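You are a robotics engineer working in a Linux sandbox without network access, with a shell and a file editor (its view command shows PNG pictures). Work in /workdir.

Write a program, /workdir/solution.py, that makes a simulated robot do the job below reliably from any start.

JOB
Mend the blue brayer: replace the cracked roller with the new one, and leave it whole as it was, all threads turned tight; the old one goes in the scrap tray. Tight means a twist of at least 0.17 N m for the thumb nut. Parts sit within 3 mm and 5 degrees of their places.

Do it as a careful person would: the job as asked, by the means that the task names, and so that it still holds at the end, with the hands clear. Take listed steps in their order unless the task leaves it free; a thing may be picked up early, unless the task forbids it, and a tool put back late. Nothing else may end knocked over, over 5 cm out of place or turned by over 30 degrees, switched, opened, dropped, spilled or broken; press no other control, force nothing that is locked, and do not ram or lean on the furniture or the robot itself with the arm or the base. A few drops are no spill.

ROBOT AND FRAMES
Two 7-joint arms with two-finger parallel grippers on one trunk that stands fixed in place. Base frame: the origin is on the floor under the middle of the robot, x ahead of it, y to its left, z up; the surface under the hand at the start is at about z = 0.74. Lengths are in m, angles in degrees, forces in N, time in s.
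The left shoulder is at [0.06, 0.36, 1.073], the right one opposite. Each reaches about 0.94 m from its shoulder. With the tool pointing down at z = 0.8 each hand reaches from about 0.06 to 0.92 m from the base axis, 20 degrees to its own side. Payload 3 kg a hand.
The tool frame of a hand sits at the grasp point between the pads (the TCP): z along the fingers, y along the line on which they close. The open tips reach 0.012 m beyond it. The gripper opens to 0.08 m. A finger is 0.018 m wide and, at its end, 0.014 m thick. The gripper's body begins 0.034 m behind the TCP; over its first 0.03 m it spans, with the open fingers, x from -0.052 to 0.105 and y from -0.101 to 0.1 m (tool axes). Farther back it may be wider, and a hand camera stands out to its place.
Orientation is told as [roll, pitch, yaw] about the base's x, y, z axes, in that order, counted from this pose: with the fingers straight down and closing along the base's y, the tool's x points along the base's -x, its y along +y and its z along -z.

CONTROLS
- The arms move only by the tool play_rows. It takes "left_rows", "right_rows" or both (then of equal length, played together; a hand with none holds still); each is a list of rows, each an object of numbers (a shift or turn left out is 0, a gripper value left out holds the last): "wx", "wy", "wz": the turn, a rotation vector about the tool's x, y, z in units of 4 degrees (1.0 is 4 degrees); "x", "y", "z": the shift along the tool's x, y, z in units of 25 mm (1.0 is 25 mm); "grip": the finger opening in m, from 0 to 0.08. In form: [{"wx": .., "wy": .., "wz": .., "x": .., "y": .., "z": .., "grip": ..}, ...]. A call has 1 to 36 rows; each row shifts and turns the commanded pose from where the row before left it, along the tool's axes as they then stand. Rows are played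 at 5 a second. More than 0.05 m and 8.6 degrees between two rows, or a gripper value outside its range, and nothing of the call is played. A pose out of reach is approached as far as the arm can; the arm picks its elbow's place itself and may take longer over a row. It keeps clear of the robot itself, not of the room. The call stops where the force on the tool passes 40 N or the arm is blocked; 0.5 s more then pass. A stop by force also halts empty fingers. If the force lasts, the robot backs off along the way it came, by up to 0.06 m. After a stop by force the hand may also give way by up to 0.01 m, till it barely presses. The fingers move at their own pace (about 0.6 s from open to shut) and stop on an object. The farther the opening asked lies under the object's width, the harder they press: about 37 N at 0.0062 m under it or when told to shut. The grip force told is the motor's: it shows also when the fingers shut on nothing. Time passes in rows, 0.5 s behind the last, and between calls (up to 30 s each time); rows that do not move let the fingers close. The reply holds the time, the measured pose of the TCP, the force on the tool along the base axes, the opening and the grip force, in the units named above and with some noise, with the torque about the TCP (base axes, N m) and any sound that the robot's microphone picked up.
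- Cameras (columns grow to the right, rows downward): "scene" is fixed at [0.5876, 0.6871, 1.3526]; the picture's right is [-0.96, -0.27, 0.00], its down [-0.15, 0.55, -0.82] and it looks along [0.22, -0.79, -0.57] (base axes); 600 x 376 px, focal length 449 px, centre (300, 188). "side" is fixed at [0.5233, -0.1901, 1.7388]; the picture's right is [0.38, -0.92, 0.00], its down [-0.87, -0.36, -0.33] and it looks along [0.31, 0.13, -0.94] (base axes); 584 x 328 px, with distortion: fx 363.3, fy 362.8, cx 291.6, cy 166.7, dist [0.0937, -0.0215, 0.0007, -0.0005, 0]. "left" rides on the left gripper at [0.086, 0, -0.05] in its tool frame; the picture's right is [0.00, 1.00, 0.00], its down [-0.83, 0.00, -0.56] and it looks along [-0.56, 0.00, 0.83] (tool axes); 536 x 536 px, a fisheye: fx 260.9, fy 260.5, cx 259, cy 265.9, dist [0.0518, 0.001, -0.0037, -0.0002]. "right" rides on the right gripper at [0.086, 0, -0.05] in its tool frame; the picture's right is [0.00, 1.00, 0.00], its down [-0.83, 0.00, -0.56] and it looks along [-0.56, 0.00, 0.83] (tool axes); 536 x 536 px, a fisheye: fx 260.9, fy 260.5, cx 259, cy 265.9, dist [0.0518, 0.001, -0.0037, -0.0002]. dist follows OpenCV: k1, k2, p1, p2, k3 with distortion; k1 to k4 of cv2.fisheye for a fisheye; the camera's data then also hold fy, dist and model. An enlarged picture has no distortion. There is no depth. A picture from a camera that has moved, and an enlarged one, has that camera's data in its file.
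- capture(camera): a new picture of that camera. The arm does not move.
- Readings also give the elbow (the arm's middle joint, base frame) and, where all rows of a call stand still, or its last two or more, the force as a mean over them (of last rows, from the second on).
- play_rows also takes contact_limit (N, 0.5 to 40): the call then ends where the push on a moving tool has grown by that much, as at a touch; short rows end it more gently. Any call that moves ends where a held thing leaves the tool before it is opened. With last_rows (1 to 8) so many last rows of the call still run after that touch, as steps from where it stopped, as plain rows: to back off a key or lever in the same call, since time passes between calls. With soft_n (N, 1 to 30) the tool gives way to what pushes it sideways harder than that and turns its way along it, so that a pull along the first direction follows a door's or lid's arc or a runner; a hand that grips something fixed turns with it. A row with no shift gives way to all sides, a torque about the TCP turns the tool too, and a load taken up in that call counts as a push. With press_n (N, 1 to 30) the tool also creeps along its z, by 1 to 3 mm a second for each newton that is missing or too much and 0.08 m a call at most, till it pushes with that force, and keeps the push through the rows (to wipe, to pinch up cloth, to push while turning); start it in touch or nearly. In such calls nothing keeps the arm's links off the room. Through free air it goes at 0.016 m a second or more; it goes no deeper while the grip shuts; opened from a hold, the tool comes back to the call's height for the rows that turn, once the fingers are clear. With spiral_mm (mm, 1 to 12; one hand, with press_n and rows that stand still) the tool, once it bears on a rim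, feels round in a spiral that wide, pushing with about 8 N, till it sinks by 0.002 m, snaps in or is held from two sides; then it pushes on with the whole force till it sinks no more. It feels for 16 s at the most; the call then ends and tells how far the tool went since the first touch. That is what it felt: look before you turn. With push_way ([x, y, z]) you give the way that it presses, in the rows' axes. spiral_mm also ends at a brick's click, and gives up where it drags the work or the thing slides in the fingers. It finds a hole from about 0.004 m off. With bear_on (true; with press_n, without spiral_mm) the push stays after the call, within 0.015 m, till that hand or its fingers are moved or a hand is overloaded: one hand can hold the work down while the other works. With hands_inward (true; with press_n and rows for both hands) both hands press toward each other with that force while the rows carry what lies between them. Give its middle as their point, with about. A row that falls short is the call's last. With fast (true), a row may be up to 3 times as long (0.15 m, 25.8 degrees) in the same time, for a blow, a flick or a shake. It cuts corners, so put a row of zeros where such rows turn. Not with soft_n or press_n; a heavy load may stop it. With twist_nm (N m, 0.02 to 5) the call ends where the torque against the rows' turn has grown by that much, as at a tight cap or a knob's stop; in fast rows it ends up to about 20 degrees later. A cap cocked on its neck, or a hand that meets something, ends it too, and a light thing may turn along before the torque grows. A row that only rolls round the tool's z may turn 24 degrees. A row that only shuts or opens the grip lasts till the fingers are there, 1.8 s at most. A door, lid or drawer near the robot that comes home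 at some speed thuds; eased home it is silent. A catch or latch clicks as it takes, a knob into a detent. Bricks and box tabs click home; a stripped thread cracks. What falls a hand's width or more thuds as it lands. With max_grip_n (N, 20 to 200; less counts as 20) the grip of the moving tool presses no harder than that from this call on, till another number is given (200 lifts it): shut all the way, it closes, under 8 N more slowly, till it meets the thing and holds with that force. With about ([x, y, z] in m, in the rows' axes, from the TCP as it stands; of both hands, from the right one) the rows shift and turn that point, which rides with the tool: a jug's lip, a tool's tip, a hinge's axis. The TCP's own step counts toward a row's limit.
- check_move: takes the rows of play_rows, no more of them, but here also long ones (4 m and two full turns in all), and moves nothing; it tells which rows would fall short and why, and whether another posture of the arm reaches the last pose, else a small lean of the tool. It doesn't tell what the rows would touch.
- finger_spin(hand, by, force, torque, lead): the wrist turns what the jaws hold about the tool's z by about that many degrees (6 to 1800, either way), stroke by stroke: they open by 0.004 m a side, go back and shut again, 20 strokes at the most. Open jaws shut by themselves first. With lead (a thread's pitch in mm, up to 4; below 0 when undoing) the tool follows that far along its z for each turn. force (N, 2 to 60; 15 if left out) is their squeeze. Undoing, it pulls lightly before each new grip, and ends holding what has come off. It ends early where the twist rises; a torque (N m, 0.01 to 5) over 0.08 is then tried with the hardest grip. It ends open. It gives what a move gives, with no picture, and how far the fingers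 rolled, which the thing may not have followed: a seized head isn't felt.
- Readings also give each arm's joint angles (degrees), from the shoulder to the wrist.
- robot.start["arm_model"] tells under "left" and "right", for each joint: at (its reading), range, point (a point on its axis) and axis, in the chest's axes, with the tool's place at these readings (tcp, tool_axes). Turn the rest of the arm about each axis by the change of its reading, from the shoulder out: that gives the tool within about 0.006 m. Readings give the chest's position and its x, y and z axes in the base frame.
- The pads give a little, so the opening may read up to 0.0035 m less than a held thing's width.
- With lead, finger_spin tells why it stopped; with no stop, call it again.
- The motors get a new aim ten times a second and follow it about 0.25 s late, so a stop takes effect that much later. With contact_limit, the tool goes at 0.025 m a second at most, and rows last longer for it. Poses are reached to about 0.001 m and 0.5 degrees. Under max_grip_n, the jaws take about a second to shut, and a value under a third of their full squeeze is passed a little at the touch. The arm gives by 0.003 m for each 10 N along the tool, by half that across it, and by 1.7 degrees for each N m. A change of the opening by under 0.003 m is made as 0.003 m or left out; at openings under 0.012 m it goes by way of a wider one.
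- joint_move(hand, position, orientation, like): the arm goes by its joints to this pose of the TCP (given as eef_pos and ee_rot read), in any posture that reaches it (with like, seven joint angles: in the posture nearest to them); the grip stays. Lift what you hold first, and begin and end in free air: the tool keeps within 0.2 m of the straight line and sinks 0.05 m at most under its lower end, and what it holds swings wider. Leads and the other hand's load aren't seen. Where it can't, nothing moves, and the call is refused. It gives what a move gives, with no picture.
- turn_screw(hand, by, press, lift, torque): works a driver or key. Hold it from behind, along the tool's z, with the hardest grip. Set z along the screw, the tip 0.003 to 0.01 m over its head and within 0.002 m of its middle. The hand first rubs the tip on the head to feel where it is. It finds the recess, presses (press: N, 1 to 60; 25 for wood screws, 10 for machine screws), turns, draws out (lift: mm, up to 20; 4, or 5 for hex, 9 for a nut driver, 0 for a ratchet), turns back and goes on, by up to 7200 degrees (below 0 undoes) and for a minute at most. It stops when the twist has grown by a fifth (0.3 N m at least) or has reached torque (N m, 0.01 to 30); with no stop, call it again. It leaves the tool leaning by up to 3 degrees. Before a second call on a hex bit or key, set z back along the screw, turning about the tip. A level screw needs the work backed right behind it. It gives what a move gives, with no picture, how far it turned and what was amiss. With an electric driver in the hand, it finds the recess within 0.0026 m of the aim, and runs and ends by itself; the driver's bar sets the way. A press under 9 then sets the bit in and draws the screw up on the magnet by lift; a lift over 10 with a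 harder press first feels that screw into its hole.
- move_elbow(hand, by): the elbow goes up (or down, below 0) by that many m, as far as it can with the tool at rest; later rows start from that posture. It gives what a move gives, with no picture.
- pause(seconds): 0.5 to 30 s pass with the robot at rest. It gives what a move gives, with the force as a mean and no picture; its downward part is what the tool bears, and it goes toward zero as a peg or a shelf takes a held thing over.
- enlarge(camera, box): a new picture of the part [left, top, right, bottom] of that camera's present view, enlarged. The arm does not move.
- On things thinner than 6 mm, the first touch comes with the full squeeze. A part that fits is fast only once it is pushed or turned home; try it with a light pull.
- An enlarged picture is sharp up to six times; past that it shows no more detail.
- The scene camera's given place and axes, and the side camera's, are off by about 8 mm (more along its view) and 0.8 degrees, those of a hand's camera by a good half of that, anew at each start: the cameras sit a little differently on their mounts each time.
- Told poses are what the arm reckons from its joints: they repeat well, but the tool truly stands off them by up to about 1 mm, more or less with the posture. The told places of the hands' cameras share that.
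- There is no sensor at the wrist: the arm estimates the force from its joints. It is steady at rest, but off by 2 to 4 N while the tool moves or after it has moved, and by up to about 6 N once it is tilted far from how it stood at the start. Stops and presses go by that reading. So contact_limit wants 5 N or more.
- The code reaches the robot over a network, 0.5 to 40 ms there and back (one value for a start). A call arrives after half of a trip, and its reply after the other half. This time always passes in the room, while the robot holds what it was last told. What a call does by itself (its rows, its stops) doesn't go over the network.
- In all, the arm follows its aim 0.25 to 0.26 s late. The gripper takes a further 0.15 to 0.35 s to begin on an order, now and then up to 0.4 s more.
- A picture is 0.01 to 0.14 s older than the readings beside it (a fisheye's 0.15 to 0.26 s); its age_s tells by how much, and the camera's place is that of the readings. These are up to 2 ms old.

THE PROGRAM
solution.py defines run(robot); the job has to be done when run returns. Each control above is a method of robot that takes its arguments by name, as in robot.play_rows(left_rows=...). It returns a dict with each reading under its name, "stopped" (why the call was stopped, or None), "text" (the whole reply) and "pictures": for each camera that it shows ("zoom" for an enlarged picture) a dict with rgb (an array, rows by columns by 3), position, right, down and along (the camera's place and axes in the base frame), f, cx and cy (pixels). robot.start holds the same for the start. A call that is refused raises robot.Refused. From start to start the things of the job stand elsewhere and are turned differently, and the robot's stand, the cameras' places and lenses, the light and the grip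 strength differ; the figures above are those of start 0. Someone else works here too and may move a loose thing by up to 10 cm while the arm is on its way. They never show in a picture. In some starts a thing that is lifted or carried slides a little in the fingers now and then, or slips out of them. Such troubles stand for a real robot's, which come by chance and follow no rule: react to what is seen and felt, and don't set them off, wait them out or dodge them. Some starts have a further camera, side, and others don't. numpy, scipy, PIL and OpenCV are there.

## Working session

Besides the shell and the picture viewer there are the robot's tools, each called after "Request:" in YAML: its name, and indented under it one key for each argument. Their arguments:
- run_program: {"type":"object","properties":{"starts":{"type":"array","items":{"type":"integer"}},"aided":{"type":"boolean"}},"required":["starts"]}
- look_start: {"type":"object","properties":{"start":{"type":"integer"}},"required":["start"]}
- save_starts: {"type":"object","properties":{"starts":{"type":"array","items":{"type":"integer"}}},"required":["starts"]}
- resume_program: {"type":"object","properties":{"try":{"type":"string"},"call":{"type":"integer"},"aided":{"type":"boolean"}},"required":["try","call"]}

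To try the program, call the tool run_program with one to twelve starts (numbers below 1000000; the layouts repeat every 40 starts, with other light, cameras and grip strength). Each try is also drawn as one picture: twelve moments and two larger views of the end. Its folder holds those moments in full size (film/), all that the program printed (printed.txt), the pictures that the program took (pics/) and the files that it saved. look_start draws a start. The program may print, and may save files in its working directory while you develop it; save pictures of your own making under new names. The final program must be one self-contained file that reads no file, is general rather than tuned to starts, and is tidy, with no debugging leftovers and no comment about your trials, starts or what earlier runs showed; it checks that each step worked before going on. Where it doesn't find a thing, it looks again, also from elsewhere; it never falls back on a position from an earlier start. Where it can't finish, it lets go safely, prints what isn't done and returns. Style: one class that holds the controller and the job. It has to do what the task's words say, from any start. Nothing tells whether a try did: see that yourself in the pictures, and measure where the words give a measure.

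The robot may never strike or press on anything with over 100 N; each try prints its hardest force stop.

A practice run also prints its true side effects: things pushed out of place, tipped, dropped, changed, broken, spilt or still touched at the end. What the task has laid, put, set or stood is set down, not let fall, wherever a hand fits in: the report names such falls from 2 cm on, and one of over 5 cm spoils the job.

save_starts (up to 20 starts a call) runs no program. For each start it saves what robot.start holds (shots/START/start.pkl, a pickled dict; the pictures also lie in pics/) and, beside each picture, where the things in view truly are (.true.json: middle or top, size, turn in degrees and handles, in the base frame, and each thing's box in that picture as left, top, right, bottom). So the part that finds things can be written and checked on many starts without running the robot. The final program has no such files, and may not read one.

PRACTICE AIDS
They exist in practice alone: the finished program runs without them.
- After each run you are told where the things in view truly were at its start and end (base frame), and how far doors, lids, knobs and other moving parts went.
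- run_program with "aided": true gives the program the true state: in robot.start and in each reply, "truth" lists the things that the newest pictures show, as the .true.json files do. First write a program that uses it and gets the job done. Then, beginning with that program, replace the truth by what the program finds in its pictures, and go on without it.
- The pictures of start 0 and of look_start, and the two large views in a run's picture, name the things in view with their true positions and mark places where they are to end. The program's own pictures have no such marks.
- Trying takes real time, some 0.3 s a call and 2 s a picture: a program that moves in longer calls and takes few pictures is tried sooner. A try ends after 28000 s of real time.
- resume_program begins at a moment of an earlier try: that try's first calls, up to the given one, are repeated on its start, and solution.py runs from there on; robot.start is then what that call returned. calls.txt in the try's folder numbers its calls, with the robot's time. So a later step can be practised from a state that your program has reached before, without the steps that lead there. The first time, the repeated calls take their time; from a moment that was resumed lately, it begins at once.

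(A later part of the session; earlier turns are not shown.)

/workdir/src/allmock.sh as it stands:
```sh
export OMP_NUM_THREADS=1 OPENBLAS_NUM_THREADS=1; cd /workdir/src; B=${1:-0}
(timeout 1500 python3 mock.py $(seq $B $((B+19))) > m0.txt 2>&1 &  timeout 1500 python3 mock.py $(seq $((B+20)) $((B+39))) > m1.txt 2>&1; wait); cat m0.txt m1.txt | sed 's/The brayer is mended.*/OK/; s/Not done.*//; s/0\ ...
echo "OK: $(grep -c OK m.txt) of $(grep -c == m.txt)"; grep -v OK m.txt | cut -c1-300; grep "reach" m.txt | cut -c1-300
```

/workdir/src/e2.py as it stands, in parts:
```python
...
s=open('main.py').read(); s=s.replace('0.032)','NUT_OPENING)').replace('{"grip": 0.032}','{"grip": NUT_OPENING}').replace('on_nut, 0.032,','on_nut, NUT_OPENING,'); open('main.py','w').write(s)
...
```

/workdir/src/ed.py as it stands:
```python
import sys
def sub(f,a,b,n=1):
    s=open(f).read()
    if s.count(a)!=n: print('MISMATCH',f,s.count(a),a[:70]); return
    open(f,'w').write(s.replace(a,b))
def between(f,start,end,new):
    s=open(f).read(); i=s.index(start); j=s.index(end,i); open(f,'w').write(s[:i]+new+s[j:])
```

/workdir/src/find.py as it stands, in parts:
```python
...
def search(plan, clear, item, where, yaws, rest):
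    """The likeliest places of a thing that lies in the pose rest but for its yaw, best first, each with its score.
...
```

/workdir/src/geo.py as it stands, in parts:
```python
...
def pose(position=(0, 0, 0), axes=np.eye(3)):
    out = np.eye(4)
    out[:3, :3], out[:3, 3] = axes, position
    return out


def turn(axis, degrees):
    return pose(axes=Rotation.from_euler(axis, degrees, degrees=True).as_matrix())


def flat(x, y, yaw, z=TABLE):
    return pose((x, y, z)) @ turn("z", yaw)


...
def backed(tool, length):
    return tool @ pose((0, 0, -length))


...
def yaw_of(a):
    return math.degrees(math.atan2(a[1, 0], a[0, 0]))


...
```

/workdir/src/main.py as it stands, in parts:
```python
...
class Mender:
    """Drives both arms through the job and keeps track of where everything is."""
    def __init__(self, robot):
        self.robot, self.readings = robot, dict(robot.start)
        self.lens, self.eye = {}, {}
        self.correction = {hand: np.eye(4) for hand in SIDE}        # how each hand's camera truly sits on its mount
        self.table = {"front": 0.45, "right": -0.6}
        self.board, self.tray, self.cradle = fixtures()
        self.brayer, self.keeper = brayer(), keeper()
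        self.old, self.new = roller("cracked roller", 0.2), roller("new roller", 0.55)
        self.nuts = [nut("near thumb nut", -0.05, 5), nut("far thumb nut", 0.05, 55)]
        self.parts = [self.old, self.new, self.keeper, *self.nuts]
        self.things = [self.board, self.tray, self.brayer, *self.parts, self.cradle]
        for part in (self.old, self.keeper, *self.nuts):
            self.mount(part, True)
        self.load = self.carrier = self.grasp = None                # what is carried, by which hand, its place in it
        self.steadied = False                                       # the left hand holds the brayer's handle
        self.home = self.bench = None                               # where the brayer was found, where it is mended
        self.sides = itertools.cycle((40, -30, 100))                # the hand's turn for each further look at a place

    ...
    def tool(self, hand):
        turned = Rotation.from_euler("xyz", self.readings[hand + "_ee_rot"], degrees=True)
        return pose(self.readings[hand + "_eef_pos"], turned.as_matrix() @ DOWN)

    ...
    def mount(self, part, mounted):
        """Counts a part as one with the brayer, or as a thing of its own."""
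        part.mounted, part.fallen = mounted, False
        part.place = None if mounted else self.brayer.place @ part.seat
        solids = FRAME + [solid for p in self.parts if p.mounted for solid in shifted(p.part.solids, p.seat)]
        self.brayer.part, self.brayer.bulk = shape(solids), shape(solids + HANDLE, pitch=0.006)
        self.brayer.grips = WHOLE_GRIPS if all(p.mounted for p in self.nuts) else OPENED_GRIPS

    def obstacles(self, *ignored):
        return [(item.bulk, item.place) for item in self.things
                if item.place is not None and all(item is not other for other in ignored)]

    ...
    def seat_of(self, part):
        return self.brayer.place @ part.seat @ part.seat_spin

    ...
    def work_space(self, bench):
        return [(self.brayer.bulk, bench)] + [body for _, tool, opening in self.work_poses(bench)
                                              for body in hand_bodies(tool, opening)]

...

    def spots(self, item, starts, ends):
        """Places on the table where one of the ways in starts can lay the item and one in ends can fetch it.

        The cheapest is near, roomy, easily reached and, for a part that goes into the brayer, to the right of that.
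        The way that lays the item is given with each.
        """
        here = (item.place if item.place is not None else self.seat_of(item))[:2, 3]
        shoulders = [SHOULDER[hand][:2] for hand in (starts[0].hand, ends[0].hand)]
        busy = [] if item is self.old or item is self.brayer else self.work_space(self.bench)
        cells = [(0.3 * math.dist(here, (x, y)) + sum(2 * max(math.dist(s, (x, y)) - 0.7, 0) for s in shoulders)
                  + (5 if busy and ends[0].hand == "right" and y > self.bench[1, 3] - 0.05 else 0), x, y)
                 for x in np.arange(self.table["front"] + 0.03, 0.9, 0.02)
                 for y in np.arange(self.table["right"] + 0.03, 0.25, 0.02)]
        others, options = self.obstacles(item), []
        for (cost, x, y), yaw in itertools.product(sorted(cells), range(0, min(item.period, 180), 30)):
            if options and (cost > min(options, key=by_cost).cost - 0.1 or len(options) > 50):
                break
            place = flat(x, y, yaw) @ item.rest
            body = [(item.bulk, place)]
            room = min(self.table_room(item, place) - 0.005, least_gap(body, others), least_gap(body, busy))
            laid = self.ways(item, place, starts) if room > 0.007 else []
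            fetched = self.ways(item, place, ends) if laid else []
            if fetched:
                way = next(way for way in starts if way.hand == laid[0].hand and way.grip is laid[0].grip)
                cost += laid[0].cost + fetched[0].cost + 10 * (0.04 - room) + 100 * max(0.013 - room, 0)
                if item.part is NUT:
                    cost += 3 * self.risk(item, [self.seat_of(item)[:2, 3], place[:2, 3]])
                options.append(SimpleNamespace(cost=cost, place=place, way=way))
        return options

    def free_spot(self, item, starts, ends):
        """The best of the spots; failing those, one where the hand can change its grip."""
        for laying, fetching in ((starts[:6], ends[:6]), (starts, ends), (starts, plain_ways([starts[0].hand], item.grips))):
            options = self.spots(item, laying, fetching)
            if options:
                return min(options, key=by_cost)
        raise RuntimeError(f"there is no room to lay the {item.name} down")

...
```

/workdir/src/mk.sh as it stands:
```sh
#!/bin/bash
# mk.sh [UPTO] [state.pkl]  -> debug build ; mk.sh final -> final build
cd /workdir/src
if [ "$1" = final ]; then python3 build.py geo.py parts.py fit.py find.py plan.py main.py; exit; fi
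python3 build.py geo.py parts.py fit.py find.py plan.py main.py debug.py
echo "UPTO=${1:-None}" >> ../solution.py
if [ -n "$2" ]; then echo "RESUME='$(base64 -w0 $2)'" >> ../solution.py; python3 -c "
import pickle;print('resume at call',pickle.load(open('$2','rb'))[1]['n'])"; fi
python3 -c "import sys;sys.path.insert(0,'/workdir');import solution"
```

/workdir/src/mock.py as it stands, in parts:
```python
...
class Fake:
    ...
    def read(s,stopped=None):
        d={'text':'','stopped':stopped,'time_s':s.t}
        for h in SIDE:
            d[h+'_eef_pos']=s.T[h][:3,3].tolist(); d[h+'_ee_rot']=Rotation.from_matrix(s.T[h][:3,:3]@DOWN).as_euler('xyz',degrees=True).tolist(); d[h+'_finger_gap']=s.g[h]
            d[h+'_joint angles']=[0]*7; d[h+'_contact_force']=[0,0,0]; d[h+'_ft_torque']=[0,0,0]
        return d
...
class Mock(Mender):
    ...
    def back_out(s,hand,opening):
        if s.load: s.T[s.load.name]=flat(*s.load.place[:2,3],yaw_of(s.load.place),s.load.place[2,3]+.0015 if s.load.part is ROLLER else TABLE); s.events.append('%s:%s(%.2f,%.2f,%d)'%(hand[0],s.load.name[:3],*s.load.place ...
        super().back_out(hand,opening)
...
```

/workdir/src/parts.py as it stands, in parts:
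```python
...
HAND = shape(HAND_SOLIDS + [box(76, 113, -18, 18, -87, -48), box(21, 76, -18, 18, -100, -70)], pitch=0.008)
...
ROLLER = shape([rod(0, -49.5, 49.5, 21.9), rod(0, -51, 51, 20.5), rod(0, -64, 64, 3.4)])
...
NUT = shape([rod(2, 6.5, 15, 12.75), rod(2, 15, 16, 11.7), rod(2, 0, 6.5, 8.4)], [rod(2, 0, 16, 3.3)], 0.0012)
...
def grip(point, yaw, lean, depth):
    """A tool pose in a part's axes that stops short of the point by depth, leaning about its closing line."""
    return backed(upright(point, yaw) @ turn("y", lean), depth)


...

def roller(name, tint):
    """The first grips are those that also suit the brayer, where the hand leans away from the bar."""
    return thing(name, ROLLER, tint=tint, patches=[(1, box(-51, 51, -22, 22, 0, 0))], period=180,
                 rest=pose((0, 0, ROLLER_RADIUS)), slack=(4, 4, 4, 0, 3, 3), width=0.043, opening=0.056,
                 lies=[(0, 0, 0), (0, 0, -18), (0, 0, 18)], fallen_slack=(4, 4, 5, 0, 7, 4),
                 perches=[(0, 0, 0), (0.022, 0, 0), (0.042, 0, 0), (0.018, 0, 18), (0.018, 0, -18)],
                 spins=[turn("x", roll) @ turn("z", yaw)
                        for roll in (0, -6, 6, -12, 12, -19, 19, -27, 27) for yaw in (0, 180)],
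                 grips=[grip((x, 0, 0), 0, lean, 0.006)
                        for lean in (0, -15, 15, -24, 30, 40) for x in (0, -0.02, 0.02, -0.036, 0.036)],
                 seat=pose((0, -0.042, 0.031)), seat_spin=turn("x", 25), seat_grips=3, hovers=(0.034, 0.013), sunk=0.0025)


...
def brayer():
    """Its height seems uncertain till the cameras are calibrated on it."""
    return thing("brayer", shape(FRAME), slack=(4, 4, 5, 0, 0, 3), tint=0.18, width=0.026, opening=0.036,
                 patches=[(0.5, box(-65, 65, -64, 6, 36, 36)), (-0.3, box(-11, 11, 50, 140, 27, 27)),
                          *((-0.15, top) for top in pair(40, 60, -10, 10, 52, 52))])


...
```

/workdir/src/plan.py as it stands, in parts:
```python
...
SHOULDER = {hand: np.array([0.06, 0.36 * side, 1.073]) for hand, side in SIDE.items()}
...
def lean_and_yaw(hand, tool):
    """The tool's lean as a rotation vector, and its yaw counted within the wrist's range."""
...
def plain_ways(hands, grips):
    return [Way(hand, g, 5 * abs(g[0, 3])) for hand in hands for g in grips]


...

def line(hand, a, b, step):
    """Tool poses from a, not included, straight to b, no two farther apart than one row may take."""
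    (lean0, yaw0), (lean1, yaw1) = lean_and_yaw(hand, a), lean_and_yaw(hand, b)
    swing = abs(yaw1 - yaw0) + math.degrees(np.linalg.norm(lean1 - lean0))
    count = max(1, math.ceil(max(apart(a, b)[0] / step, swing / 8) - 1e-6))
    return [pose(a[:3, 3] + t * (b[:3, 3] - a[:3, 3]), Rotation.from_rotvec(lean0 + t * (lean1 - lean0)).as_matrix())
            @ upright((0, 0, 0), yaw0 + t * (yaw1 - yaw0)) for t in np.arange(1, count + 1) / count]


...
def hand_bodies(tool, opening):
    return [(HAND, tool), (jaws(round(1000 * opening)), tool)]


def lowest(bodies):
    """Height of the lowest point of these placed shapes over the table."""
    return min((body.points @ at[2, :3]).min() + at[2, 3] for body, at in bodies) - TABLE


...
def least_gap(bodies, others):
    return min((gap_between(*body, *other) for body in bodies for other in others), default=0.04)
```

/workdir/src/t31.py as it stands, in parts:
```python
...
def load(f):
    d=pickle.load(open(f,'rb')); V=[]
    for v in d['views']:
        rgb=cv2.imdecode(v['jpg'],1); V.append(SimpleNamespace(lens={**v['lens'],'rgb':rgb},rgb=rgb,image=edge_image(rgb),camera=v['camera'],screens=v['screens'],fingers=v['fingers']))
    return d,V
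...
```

View /workdir/runs/040_start444/film.png

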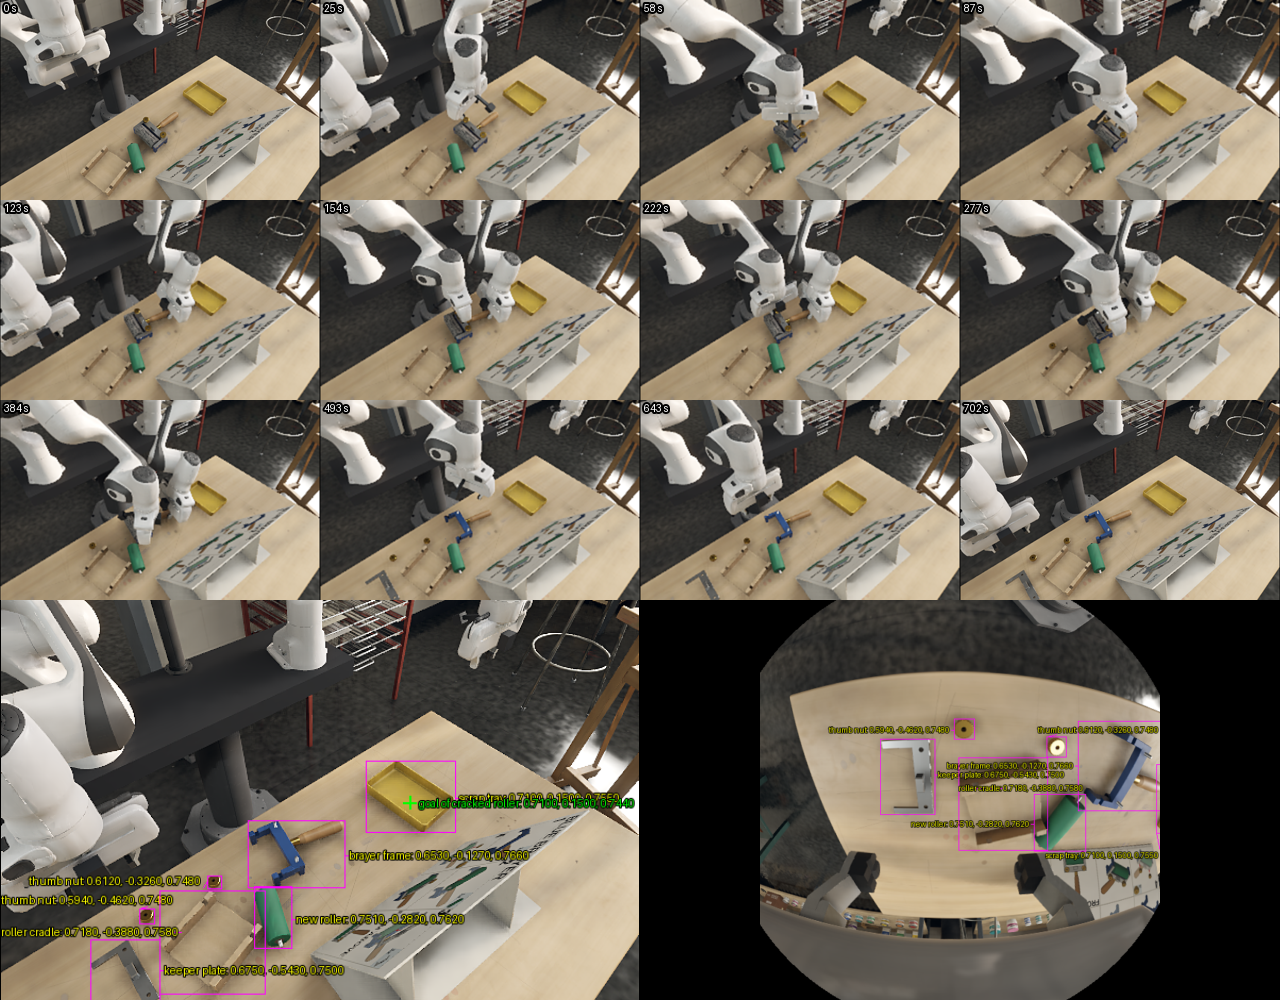

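```bash
cd /workdir/runs/040_start444; awk '$2>455 && $2<530' calls.txt | tr '\n' ';'; echo; python3 - <<'E'
import glob,json,cv2,numpy as np
F=sorted(glob.glob('pics/*.png')); 
sel=[f for f in F if 300<=int(f[5:8])<=345][:12]
ims=[]
for f in sel:
    j=json.load(open(f[:-4]+'.json')); print(f,{k:(np.round(v,3).tolist() if k=='position' else v) for k,v in j.items() if k in('position','time_s')})
    im=cv2.resize(cv2.imread(f),(320,320)); cv2.putText(im,f[5:-4],(2,14),0,.5,(255,0,255),1); ims.append(im)
ims+=[np.zeros_like(ims[0])]*(-len(ims)%4)
cv2.imwrite('/workdir/view/a.png',np.vstack([np.hstack(ims[i:i+4]) for i in range(0,len(ims),4)]))
E
```

```text
261 456.1 s play_rows;262 457.4 s play_rows;263 458.7 s play_rows;264 467.5 s play_rows;265 471.4 s play_rows;266 473.9 s play_rows;267 474.9 s pause;268 474.9 s enlarge;269 476.1 s pause;270 476.1 s enlarge;271 476.9 s play_rows;272 477.6 s play_rows;273 478.3 s play_rows;274 481.6 s play_rows;275 483.2 s play_rows;276 486.1 s play_rows;277 487.4 s play_rows;278 488.7 s play_rows;279 489.8 s play_rows;280 492.9 s play_rows;281 493.9 s pause;282 493.9 s capture;283 500.6 s pause;284 500.6 s enlarge;285 502.5 s pause;286 502.5 s enlarge;287 504.4 s pause;288 504.4 s enlarge;289 506.1 s pause;290 506.1 s enlarge;291 509.8 s play_rows;292 510.8 s pause;293 510.8 s capture;294 518.0 s pause;295 518.0 s enlarge;296 519.4 s pause;297 519.4 s enlarge;298 521.1 s pause;299 521.1 s enlarge;300 522.6 s pause;301 522.6 s enlarge;302 525.4 s play_rows;303 526.4 s pause;304 526.4 s capture;
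pics/301_zoom.png {'position': [0.674, -0.611, 0.855]}
pics/302_zoom.png {'position': [0.674, -0.611, 0.855]}
pics/311_zoom.png {'position': [0.546, -0.239, 0.864]}
pics/313_zoom.png {'position': [0.546, -0.239, 0.864]}
pics/326_right.png {'position': [0.646, -0.186, 0.942]}
pics/328_zoom.png {'position': [0.646, -0.186, 0.942]}
pics/330_zoom.png {'position': [0.646, -0.186, 0.942]}
pics/332_zoom.png {'position': [0.646, -0.186, 0.942]}
pics/334_zoom.png {'position': [0.646, -0.186, 0.942]}
pics/337_right.png {'position': [0.551, -0.16, 0.941]}
pics/339_zoom.png {'position': [0.551, -0.16, 0.941]}
pics/342_zoom.png {'position': [0.551, -0.16, 0.941]}
```

View /workdir/view/a.png

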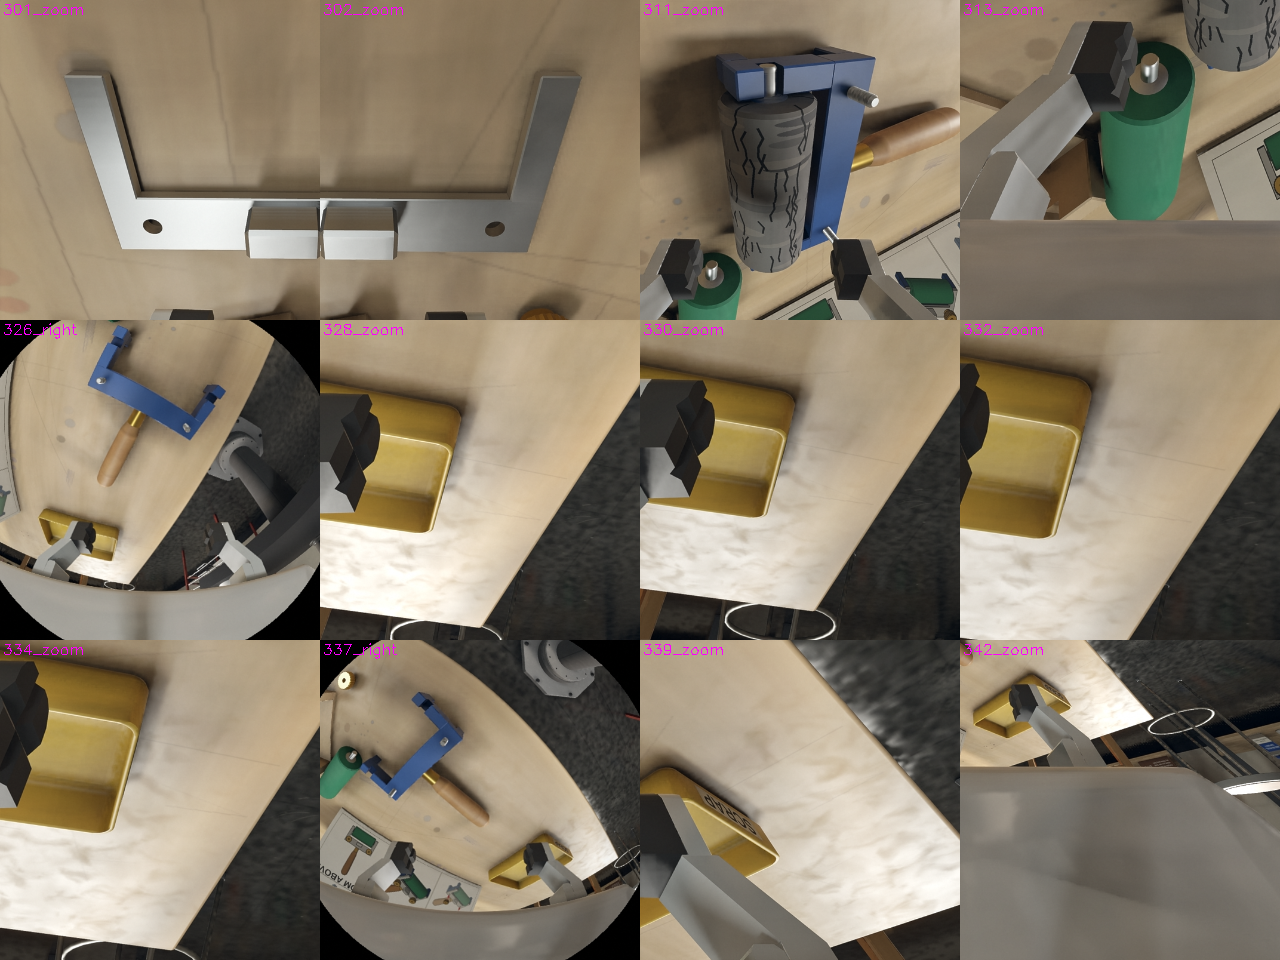

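```bash
cd /workdir/runs; cat > rolls.py <<'E'
import glob,re,numpy as np
num=lambda s:[float(v) for v in re.findall(r'-?\d+\.?\d*',s)]
for f in sorted(glob.glob('0*/log.txt')):
    L=open(f).read().split('\n')
    for i,l in enumerate(L):
        m=re.search(r' find (cracked|new) roller',l)
        if not m or not any('retrieve' in x for x in L[max(i-2,0):i]): continue
        inj=[x for x in L[max(i-5,0):i] if 'INJECTED' in x]
        ctx=[x.split()[2:5] for x in L[:i] if re.search(r' (lay|insert|scrap)( |$)',x)][-1]
        drop=num(inj[-1][inj[-1].index('['):]) if inj else None
        end=next((x for x in L[i:i+90] if re.search(r'spot \w+ %s roller True'%m.group(1),x) or 'FAILED' in x),'')
        found=num(end[end.index('['):])[:6] if 'True' in end else None
        print(f[:12],m.group(1)[:3],ctx[0],'inj' if inj else 'NAT',drop and (np.round(drop[:3]).astype(int).tolist(),round(drop[5])),'->',found and (np.round(found[:3]).astype(int).tolist(),round(found[5])),'d=%.0f'%np.hypot(found[0]-drop[0],found[1]-drop[1]) if drop and found else '')
E
python3 rolls.py | cut -c1-130
```

```text
028_start122 new lay NAT None -> ([802, -236, 763], 69) 
029_start121 cra scrap inj ([702, 325, 794], 4) -> ([698, 385, 768], 3) d=60
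029_start121 new insert inj ([648, 4, 799], 10) -> ([652, 3, 763], 10) d=4
029_start154 new lay inj ([633, -416, 805], 23) -> ([637, -373, 768], 57) d=43
029_start154 cra scrap inj ([687, -30, 817], -84) -> ([706, -57, 763], 99) d=34
029_start162 new lay inj ([807, -165, 791], 89) -> ([816, -132, 763], 94) d=34
032_start229 cra scrap NAT None -> ([649, 187, 763], 104) 
034_start281 cra lay inj ([710, 350, 778], 3) -> ([710, 350, 765], -177) d=0
034_start281 new insert inj ([672, -55, 775], 12) -> ([662, -50, 762], 14) d=11
034_start281 new lay inj ([691, -132, 810], 38) -> ([688, -120, 783], 38) d=13
034_start282 new lay NAT None -> ([815, -136, 762], 86) 
034_start284 new insert inj ([628, -214, 806], -12) -> ([628, -208, 775], 164) d=7
034_start284 new lay inj ([776, -239, 774], 30) -> ([764, -248, 762], 26) d=15
034_start285 new lay inj ([718, -169, 771], 38) -> ([743, -160, 762], 20) d=27
034_start285 new lay inj ([660, -159, 775], 69) -> ([670, -148, 762], 50) d=15
034_start285 cra lay inj ([680, -50, 806], 15) -> ([678, -42, 770], 10) d=8
034_start287 new lay inj ([754, -401, 777], -24) -> ([762, -400, 762], 162) d=8
034_start287 new lay inj ([726, -434, 775], 0) -> ([728, -440, 762], -1) d=6
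034_start290 cra lay inj ([688, -17, 775], -55) -> ([692, -16, 761], 132) d=5
034_start290 cra lay inj ([711, 150, 779], 3) -> ([712, 149, 765], -178) d=1
034_start290 new insert inj ([607, -130, 805], 3) -> ([607, -129, 771], 4) d=1
034_start291 cra lay inj ([614, -4, 774], 90) -> ([618, -14, 761], 88) d=10
034_start291 cra scrap inj ([710, 251, 810], 3) -> ([702, 241, 765], -4) d=13
034_start293 new insert inj ([699, -278, 806], 4) -> ([726, -244, 782], 163) d=43
034_start296 cra lay inj ([758, 300, 778], 3) -> ([759, 318, 765], 2) d=18
034_start300 new lay NAT None -> ([900, -327, 771], -20) 
035_start322 cra lay inj ([613, -167, 830], 14) -> ([618, -178, 801], -173) d=12
035_start322 new insert inj ([623, -209, 807], -11) -> ([646, -209, 783], -6) d=22
035_start322 new insert inj ([669, -350, 806], -8) -> ([695, -354, 784], 165) d=26
035_start323 cra lay inj ([700, -39, 829], 22) -> ([707, -96, 785], 7) d=57
035_start325 cra lay inj ([717, 67, 830], 95) -> ([691, 59, 788], 70) d=27
035_start325 cra lay inj ([732, 90, 796], -130) -> ([697, 61, 786], 60) d=45
035_start329 cra lay inj ([734, -8, 806], 26) -> ([718, -22, 779], 15) d=22
035_start329 cra scrap inj ([749, 159, 810], -4) -> ([743, 163, 765], 170) d=7
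035_start329 new insert inj ([658, -114, 810], 5) -> ([648, -230, 762], 167) d=117
035_start329 new lay inj ([651, -275, 776], -20) -> ([650, -269, 766], 168) d=5
035_start329 new insert NAT None -> ([678, -465, 775], 127) 
035_start330 cra lay inj ([667, -47, 814], -38) -> ([701, 60, 771], -9) d=112
035_start331 new lay inj ([761, 2, 782], 22) -> ([770, 29, 762], 31) d=29
035_start331 cra lay inj ([601, -14, 774], 84) -> ([594, -26, 762], 77) d=14
035_start331 cra lay inj ([709, 251, 777], 3) -> ([709, 250, 765], 3) d=0
035_start333 new lay inj ([750, -375, 785], -22) -> ([740, -367, 764], 144) d=13
035_start333 new lay inj ([755, -406, 774], 0) -> ([754, -423, 762], 178) d=17
035_start333 cra lay inj ([709, 249, 778], 3) -> ([708, 270, 766], -177) d=20
035_start338 new lay inj ([815, -168, 824], 36) -> ([848, -176, 762], 57) d=34
035_start340 cra lay inj ([810, 199, 789], 3) -> ([810, 200, 765], 3) d=1
035_start340 new insert inj ([730, -246, 774], -10) -> ([741, -236, 762], -12) d=15
035_start340 new lay inj ([740, -295, 786], -8) -> ([738, -296, 762], 170) d=2
035_start349 cra lay inj ([661, 48, 814], 44) -> ([684, 57, 795], 2) d=25
035_start349 cra lay inj ([740, 87, 790], -20) -> ([734, 155, 768], -13) d=69
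035_start357 new lay inj ([755, -267, 776], -24) -> ([773, -266, 762], 171) d=18
035_start357 new lay inj ([746, -274, 774], 0) -> ([747, -275, 761], -1) d=1
035_start357 cra scrap NAT None -> ([654, 8, 770], 2) 
035_start357 cra lay inj ([761, 349, 778], 2) -> ([766, 350, 766], 2) d=5
036_start361 cra lay inj ([711, 351, 778], 3) -> ([711, 350, 766], -177) d=0
036_start363 cra lay inj ([707, -89, 823], 9) -> ([706, -97, 779], 4) d=8
036_start363 cra lay inj ([793, 51, 774], -30) -> ([802, 69, 762], 151) d=20
036_start363 new insert inj ([761, -235, 784], -35) -> ([784, -251, 762], 140) d=28
036_start363 new lay inj ([728, -531, 789], -9) -> ([763, -486, 765], 135) d=57
036_start363 new insert NAT None -> ([708, -80, 771], 5) 
036_start364 new insert NAT None -> ([664, -206, 771], 175) 
036_start366 cra lay inj ([616, 56, 774], -30) -> ([627, 44, 761], 149) d=17
036_start366 cra lay inj ([710, 199, 778], 2) -> ([709, 199, 766], -178) d=2
036_start366 new insert inj ([608, -190, 805], -7) -> ([610, -189, 773], -7) d=3
036_start367 cra lay inj ([666, -116, 774], 30) -> ([655, -99, 762], 29) d=20
036_start367 new insert inj ([683, -31, 807], 9) -> ([683, -27, 771], 10) d=4
036_start370 cra lay inj ([687, -10, 774], -55) -> ([685, -15, 762], 130) d=6
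036_start370 cra lay inj ([711, 15, 775], -7) -> ([707, 10, 762], -16) d=6
036_start374 cra lay inj ([596, 94, 775], 90) -> ([614, 94, 762], 90) d=19
036_start374 cra lay inj ([615, 94, 774], -60) -> ([631, 105, 762], 116) d=20
036_start374 new insert inj ([710, -75, 805], 0) -> ([708, -70, 776], 3) d=5
036_start374 new insert inj ([611, -22, 805], 6) -> ([609, -17, 776], 9) d=5
036_start376 cra scrap inj ([726, 203, 790], 3) -> ([715, 199, 762], 1) d=12
036_start376 cra lay inj ([766, 174, 773], 0) -> ([767, 173, 763], -1) d=2
036_start376 new insert NAT None -> ([662, 22, 771], 5) 
036_start383 cra lay inj ([630, -95, 810], -7) -> ([618, -94, 787], 175) d=12
036_start383 cra lay inj ([710, 201, 789], 3) -> ([712, 202, 765], 3) d=2
036_start386 new lay inj ([763, -368, 818], 4) -> ([748, -492, 765], 133) d=124
036_start386 cra scrap inj ([649, 9, 780], -74) -> ([657, -11, 762], 94) d=21
036_start386 new insert inj ([668, -221, 805], -11) -> ([667, -220, 770], 168) d=1
036_start389 cra lay inj ([626, 186, 788], 90) -> ([624, 171, 762], 87) d=15
036_start389 cra lay inj ([650, 159, 813], -81) -> ([627, 170, 762], 88) d=26
036_start389 new insert inj ([678, -79, 810], 21) -> ([679, -102, 764], 33) d=24
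036_start389 new lay inj ([686, -534, 773], 0) -> ([684, -534, 762], 180) d=1
036_start389 new insert inj ([683, -62, 805], 11) -> ([685, -59, 770], 11) d=3
036_start394 new lay inj ([624, -367, 796], 55) -> ([622, -352, 767], 65) d=15
036_start394 new lay inj ([634, -453, 774], 0) -> ([640, -451, 762], -174) d=7
036_start394 cra lay inj ([710, 250, 777], 3) -> ([712, 248, 766], 2) d=2
036_start394 new insert NAT None -> ([630, -37, 771], -171) 
037_start400 cra scrap inj ([724, 99, 798], -59) -> ([719, 99, 762], 117) d=5
037_start400 new insert inj ([718, -243, 802], -4) -> ([731, -236, 762], 6) d=14
037_start402 cra lay inj ([621, -169, 828], 6) -> ([623, -175, 798], 5) d=6
037_start404 cra scrap inj ([692, 128, 802], -12) -> ([706, 151, 766], 156) d=27
037_start405 cra lay inj ([666, -136, 774], -30) -> ([668, -137, 762], 162) d=2
037_start405 new insert inj ([674, -234, 805], 5) -> ([667, -210, 762], 30) d=26
037_start407 cra lay inj ([709, -81, 830], 17) -> ([711, -90, 798], 12) d=9
037_start407 new insert inj ([721, -116, 806], -2) -> ([744, -108, 783], 11) d=25
037_start408 new insert inj ([660, -59, 795], -5) -> ([668, -38, 762], 169) d=23
037_start412 cra lay inj ([658, -31, 802], 52) -> None 
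037_start417 cra lay inj ([737, 145, 796], -17) -> ([712, 149, 763], 159) d=25
037_start417 new insert inj ([664, -79, 802], -6) -> ([671, -83, 762], 178) d=8
037_start424 cra lay inj ([680, -38, 794], -49) -> ([684, -33, 762], 133) d=6
037_start424 new insert inj ([606, -155, 807], 4) -> ([607, -181, 761], 3) d=25
037_start424 new insert inj ([609, -141, 806], 5) -> ([608, -140, 770], 5) d=1
037_start427 cra scrap inj ([653, 114, 779], -42) -> ([654, 104, 762], 132) d=10
037_start427 new insert inj ([726, -111, 806], -5) -> ([724, -111, 770], -6) d=3
```

```bash
cd /workdir/src; cat > t45.py <<'E'
from main import *
m=Mender(SimpleNamespace(start={})); m.brayer.place=flat(.65,-.1,0)
for p in (m.keeper,*m.nuts,m.old): m.mount(p,False)
seat=m.seat_of(m.old)
for lean in (0,-15,-24,15):
    out=[]
    for x in (0,-.02,.02):
        t=seat@grip((x,0,0),0,lean,.006)
        B=[(m.brayer.bulk,m.brayer.place)]
        g=lambda tt,o:1000*least_gap(hand_bodies(tt,o),B)
        out.append('x%+.2f open %.1f shut %.1f path %.1f low %.1f'%(x,g(t,.056),g(t,.043),min(g(backed(t,d),.056) for d in np.arange(.005,.05,.005)),1000*lowest([(HAND,t)])))
    print(lean,' | '.join(out))
E
python3 t45.py; grep -n "seat_grips" *.py | grep -v "^e[0-9]\|^t[0-9]\|^x" | cut -c1-170
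```

```text
0 x+0.00 open 1.4 shut 1.4 path 6.4 low 23.2 | x-0.02 open 1.4 shut 1.4 path 6.4 low 23.2 | x+0.02 open 1.4 shut 1.4 path 6.4 low 23.2
-15 x+0.00 open -0.1 shut -0.6 path 3.9 low 18.1 | x-0.02 open -0.6 shut -0.6 path 4.2 low 18.1 | x+0.02 open -0.2 shut -0.6 path 4.2 low 18.1
-24 x+0.00 open -1.2 shut -1.1 path 2.5 low 14.0 | x-0.02 open -1.2 shut -1.1 path 3.0 low 14.0 | x+0.02 open -1.2 shut -1.4 path 3.0 low 14.0
15 x+0.00 open -0.1 shut -0.6 path 3.9 low 18.1 | x-0.02 open -0.2 shut -0.6 path 4.2 low 18.1 | x+0.02 open -0.6 shut -0.6 path 4.2 low 18.1
main.py:479:            among = [way for way in among if any(way.grip is g for g in item.grips[:item.seat_grips])]
parts.py:89:                 seat=pose((0, -0.042, 0.031)), seat_spin=turn("x", 25), seat_grips=3, hovers=(0.034, 0.013), sunk=0.0025)
parts.py:110:                 seat=pose((0, 0, 0.036)), seat_spin=np.eye(4), seat_grips=1, hovers=(0.026, 0.0185), sunk=0.0025)
parts.py:124:                 seat=pose((x, 0, 0.041)), seat_spin=turn("z", 90), seat_grips=1, hovers=(0.02, 0.013), sunk=0.008)
plan.py:74:    return plain_ways(["right"], part.grips[:part.seat_grips])
```

```bash
cd /workdir/src; for f in geo parts fit find plan main; do cp $f.py old/${f}_040.py; done; cat > e16.py <<'E'
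from ed import *
sub('parts.py','''def roller(name, tint):
    """The first grips are those that also suit the brayer, where the hand leans away from the bar."""''',
'''def roller(name, tint, seat_grips, seat_roll):
    """The first seat_grips of its grips also suit the brayer, where the hand leans away from the bar by seat_roll."""''')
sub('parts.py','''                 grips=[grip((x, 0, 0), 0, lean, 0.006)
                        for lean in (0, -15, 15, -24, 30, 40) for x in (0, -0.02, 0.02, -0.036, 0.036)],
                 seat=pose((0, -0.042, 0.031)), seat_spin=turn("x", 25), seat_grips=3, hovers=(0.034, 0.013), sunk=0.0025)''',
'''                 grips=[grip((x, 0, 0), 0, lean, 0.006) for offsets in ((0, -0.02, 0.02), (-0.036, 0.036))
                        for lean in (0, -15, -24, 15, 30, 40) for x in offsets],
                 seat=pose((0, -0.042, 0.031)), seat_spin=turn("x", seat_roll), seat_grips=seat_grips,
                 hovers=(0.034, 0.013), sunk=0.0025)''')
f='main.py'
sub(f,'roller("cracked roller", 0.2), roller("new roller", 0.55)','roller("cracked roller", 0.2, 9, 28), roller("new roller", 0.55, 3, 25)')
between(f,'    def spots(self','        others, options = self.obstacles(item), []','''    def spots(self, item, starts, ends):
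        """Places on the table where one of the ways in starts can lay the item and one in ends can fetch it.

        The cheapest is near, roomy and easily reached. For a roller it is far from the table's edges, and for a part
        that goes into the brayer it is to the right of that. The way that lays the item is given with each.
        """
        here = (item.place if item.place is not None else self.seat_of(item))[:2, 3]
        shoulders = [SHOULDER[hand][:2] for hand in (starts[0].hand, ends[0].hand)]
        busy = [] if item is self.old or item is self.brayer else self.work_space(self.bench)
        front, right, run_out = self.table["front"], self.table["right"], 0.13 * (item.part is ROLLER)
        cells = [(0.3 * math.dist(here, (x, y)) + sum(2 * max(math.dist(s, (x, y)) - 0.7, 0) for s in shoulders)
                  + 25 * max(run_out - min(x - front, y - right), 0)
                  + (5 if busy and ends[0].hand == "right" and y > self.bench[1, 3] - 0.05 else 0), x, y)
                 for x in np.arange(front + 0.03, 0.9, 0.02) for y in np.arange(right + 0.03, 0.25, 0.02)]
''')
sub(f,'''                if item.part is NUT:
                    cost += 3 * self.risk''','''                if item.part is ROLLER:     # it had better not face the front edge
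                    cost += 0.3 * abs(place[1, 0])
                if item.part is NUT:
                    cost += 3 * self.risk''')
sub(f,'''        for laying, fetching in ((starts[:6], ends[:6]), (starts, ends), (starts, plain_ways([starts[0].hand], item.grips))):
''','''        regrips = plain_ways([starts[0].hand], item.grips)
        for laying, fetching in ((shortlist(starts), shortlist(ends)), (starts, ends), (starts, regrips)):
''')
sub('plan.py','''def line(hand''','''def shortlist(ways):
    """The first few ways, and all those that grip a part in its middle."""
    return [way for n, way in enumerate(ways) if n < 4 or abs(way.grip[0, 3]) < 0.01]


def line(hand''')
sub('mock.py',"yaw_of(s.load.place))) if s.stage","yaw_of(s.load.place))+('L%d'%np.degrees(np.linalg.norm(lean_and_yaw(hand,s.tool(hand))[0])) if s.load.part is ROLLER else '')) if s.stage")
E
python3 e16.py; sed -i 's/m.old); /m.old); /' t45.py; python3 t45.py | cut -c1-110; timeout 570 bash allmock.sh
```

```text
0 x+0.00 open 2.9 shut 2.9 path 7.9 low 17.5 | x-0.02 open 2.9 shut 2.9 path 7.9 low 17.5 | x+0.02 open 2.9 sh
-15 x+0.00 open 1.0 shut 0.8 path 5.4 low 12.5 | x-0.02 open 0.9 shut 0.8 path 5.8 low 12.5 | x+0.02 open 1.2 
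-24 x+0.00 open 0.5 shut -0.2 path 4.0 low 8.5 | x-0.02 open -0.2 shut -0.2 path 4.4 low 8.5 | x+0.02 open -0.
15 x+0.00 open 1.0 shut 0.8 path 5.4 low 12.5 | x-0.02 open 1.2 shut 0.8 path 5.7 low 12.5 | x+0.02 open 0.9 s
OK: 40 of 40
```

```bash
cd /workdir/src; cut -c1-260 m.txt | sed 's/| t \([0-9]*\) cpu/|\1/; s/r:nea([^)]*)//; s/r:far([^)]*)//; s/r:kee([^)]*)//; s/ N([^)]*)//; s/ [lr]:bra([^)]*) |/ |/' | tr -s ' '
```

```text
== 0 B(78,-12,-17) 62 OK DRAG[-04 0. 45. ] r:new(75,-47,0)L23 r:bra(72,-13,-5) r:cra(75,07,-29)L11 l:cra(81,20,2)L0 |870 [0.1, 15.3, 21.2, 1.9, 0.0]
== 1 B(66,10,-29) 52 OK r:bra(63,08,9) l:cra(71,35,3)L0 |827 [0.1, 7.2, 1.3, 1.5, 0.1]
== 2 B(63,-17,-5) 52 OK r:new(73,-52,0)L0 r:bra(63,-18,-10) r:cra(71,15,3)L14 |831 [0.1, 16.2, 1.2, 1.6, 0.0]
== 3 B(76,-06,-53) 62 OK r:bra(71,-06,5) r:cra(79,01,29)L15 l:cra(81,20,2)L0 |853 [0.1, 5.6, 28.8, 1.6, 0.1]
== 4 B(71,-15,4) 52 OK r:bra(64,-17,-10) r:cra(71,15,3)L15 |807 [0.1, 8.9, 1.4, 1.7, 0.1]
== 5 B(73,-00,-23) 57 OK r:new(72,-42,0)L0 r:bra(68,-01,9) l:cra(76,25,2)L24 |841 [0.1, 13.7, 1.2, 1.5, 0.1]
== 6 B(62,-15,1) 52 OK l:bra(62,-15,-5) l:cra(71,20,3)L24 |780 [0.1, 7.2, 1.2, 1.5, 0.0]
== 7 B(78,-05,9) 57 OK r:new(70,-42,0)L14 r:bra(73,-09,0) r:cra(70,12,0)L11 l:cra(76,25,3)L0 |864 [0.1, 11.8, 20.2, 1.5, 0.0]
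== 8 B(77,02,46) 52 OK l:bra(70,-07,-4) l:cra(71,25,3)L23 |816 [0.1, 7.5, 1.3, 1.5, 0.0]
== 9 B(71,-15,-59) 57 OK r:bra(68,-18,-5) r:cra(70,02,29)L0 l:cra(76,15,3)L0 |822 [0.1, 7.9, 13.5, 1.7, 0.0]
== 10 B(69,-09,48) 52 OK r:bra(61,-11,4) r:cra(71,15,3)L15 |830 [0.1, 10.6, 1.5, 1.6, 0.1]
== 11 B(69,-11,40) 52 OK ROLL[-03 01 0. ] l:new(59,-18,-90)L6 r:bra(70,-07,0) r:cra(65,12,0)L0 l:cra(71,25,3)L0 |867 [0.1, 21.3, 17.7, 2.0, 0.1]
== 12 B(71,-09,-19) 57 OK r:bra(66,-09,5) r:cra(74,05,0)L11 l:cra(76,20,3)L0 |847 [0.1, 8.0, 14.5, 1.6, 0.0]
== 13 B(72,01,-27) 52 OK ROLL[03 0. 0. ] r:new(73,-42,0)L0 r:bra(63,-01,10) l:cra(71,25,2)L14 |860 [0.1, 20.4, 1.3, 1.5, 0.1]
== 14 B(75,-01,-7) 52 OK r:bra(70,-02,0) l:cra(71,30,3)L23 |805 [0.1, 7.5, 1.3, 1.6, 0.0]
== 15 B(74,-03,0) 52 OK r:bra(63,-03,9) l:cra(71,25,2)L15 |831 [0.1, 10.6, 1.4, 1.5, 0.0]
== 16 B(75,05,-64) 57 OK l:bra(65,05,4) l:cra(76,30,3)L0 |821 [0.1, 7.0, 1.1, 1.6, 0.1]
== 17 B(69,-01,-15) 57 OK r:bra(67,02,10) l:cra(76,25,2)L15 |822 [0.1, 7.5, 1.3, 1.5, 0.1]
== 18 B(70,-19,6) 62 OK ROLL[-02 02 0. ] r:new(75,-47,0)L14 r:bra(70,-14,0) r:cra(75,07,0)L16 l:cra(81,20,2)L0 |886 [0.1, 10.0, 11.3, 1.9, 0.1]
== 19 B(64,-00,-34) 52 OK r:bra(63,00,10) l:cra(71,30,2)L15 |828 [0.1, 6.7, 1.2, 1.3, 0.1]
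== 20 B(78,-13,31) 62 OK r:new(75,-47,180)L15 r:bra(72,-13,0) r:cra(75,07,30)L14 l:cra(81,20,2)L0 |844 [0.1, 13.7, 18.3, 1.3, 0.0]
== 21 B(79,11,42) 62 OK r:new(75,-32,0)L0 l:bra(70,-02,0) l:cra(81,35,2)L14 |838 [0.1, 11.7, 0.9, 1.9, 0.0]
== 22 B(74,-01,31) 57 OK r:bra(67,02,10) l:cra(76,25,3)L15 |824 [0.1, 7.4, 1.3, 1.6, 0.1]
== 23 B(64,-14,-34) 52 OK ROLL[-03 -0. 0. ] r:new(75,-47,0)L0 r:bra(64,-14,-15) l:cra(71,20,3)L15 |860 [0.1, 15.2, 1.1, 1.4, 0.1]
== 24 B(66,-16,-29) 52 OK r:bra(60,-09,5) l:cra(71,15,3)L15 |824 [0.1, 10.8, 1.6, 1.3, 0.1]
== 25 B(73,-10,-22) 52 OK r:new(67,-52,0)L0 r:bra(65,-17,-14) r:cra(71,15,3)L15 |825 [0.1, 25.3, 1.4, 1.7, 0.1]
== 26 B(73,-18,19) 57 OK r:new(80,-52,-179)L41 r:bra(67,-18,-4) r:cra(72,02,0)L0 l:cra(76,15,3)L0 |844 [0.1, 13.3, 13.8, 1.7, 0.1]
== 27 B(70,-02,-38) 52 OK r:bra(71,-07,0) r:cra(65,12,0)L0 l:cra(71,25,3)L0 |853 [0.1, 8.5, 20.2, 1.5, 0.1]
== 28 B(76,01,5) 57 OK l:bra(67,-03,-4) l:cra(76,30,2)L14 |825 [0.1, 7.7, 1.2, 1.5, 0.0]
== 29 B(69,-02,1) 57 OK l:new(64,-18,-60)L0 l:bra(68,-02,9) r:cra(76,06,29)L16 l:cra(76,25,3)L0 |843 [0.1, 12.2, 25.8, 1.4, 0.0]
== 30 B(73,-10,-21) 57 OK r:bra(65,-13,0) r:cra(70,07,0)L6 l:cra(76,20,3)L0 |847 [0.1, 8.5, 13.8, 1.7, 0.0]
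== 31 B(75,-23,10) 52 OK r:bra(67,-19,-9) r:cra(71,15,2)L14 |816 [0.1, 8.4, 1.3, 1.6, 0.1]
== 32 B(66,-08,-13) 52 OK l:cra(71,25,2)L15 |760 [0.1, 7.6, 1.2, 1.6, 0.0]
== 33 B(73,-10,25) 57 OK r:bra(72,-10,-9) r:cra(70,10,0)L6 l:cra(76,25,3)L0 |847 [0.1, 5.7, 18.1, 1.9, 0.1]
== 34 B(66,-00,10) 52 OK ROLL[-02 01 0. ] r:new(75,-42,0)L0 l:bra(63,-01,9) l:cra(71,25,2)L15 |849 [0.1, 17.9, 1.4, 1.6, 0.0]
== 35 B(76,-03,42) 57 OK r:new(72,-47,0)L0 r:bra(67,-02,9) l:cra(76,20,2)L24 |826 [0.1, 16.3, 1.3, 1.7, 0.1]
== 36 B(77,-05,37) 57 OK r:bra(67,-02,9) l:cra(76,20,3)L24 |798 [0.1, 12.4, 1.4, 1.8, 0.1]
== 37 B(69,07,-9) 57 OK ROLL[ 02 -01 0. ] r:new(74,-28,0)L15 r:bra(66,04,4) l:cra(76,35,2)L0 |834 [0.1, 10.2, 1.0, 1.3, 0.1]
== 38 B(67,02,-40) 52 OK r:bra(61,02,10) l:cra(71,25,3)L0 |827 [0.1, 8.7, 1.3, 1.7, 0.1]
== 39 B(75,05,-9) 57 OK l:bra(68,01,10) l:cra(76,30,3)L15 |824 [0.1, 6.5, 1.1, 1.6, 0.0]
```

```bash
cd /workdir/src; ./mk.sh None; tail -2 ../solution.py
```

```text
    LOG=open('log.txt','w'); Logged(robot).run(); LOG.close()
UPTO=None
```

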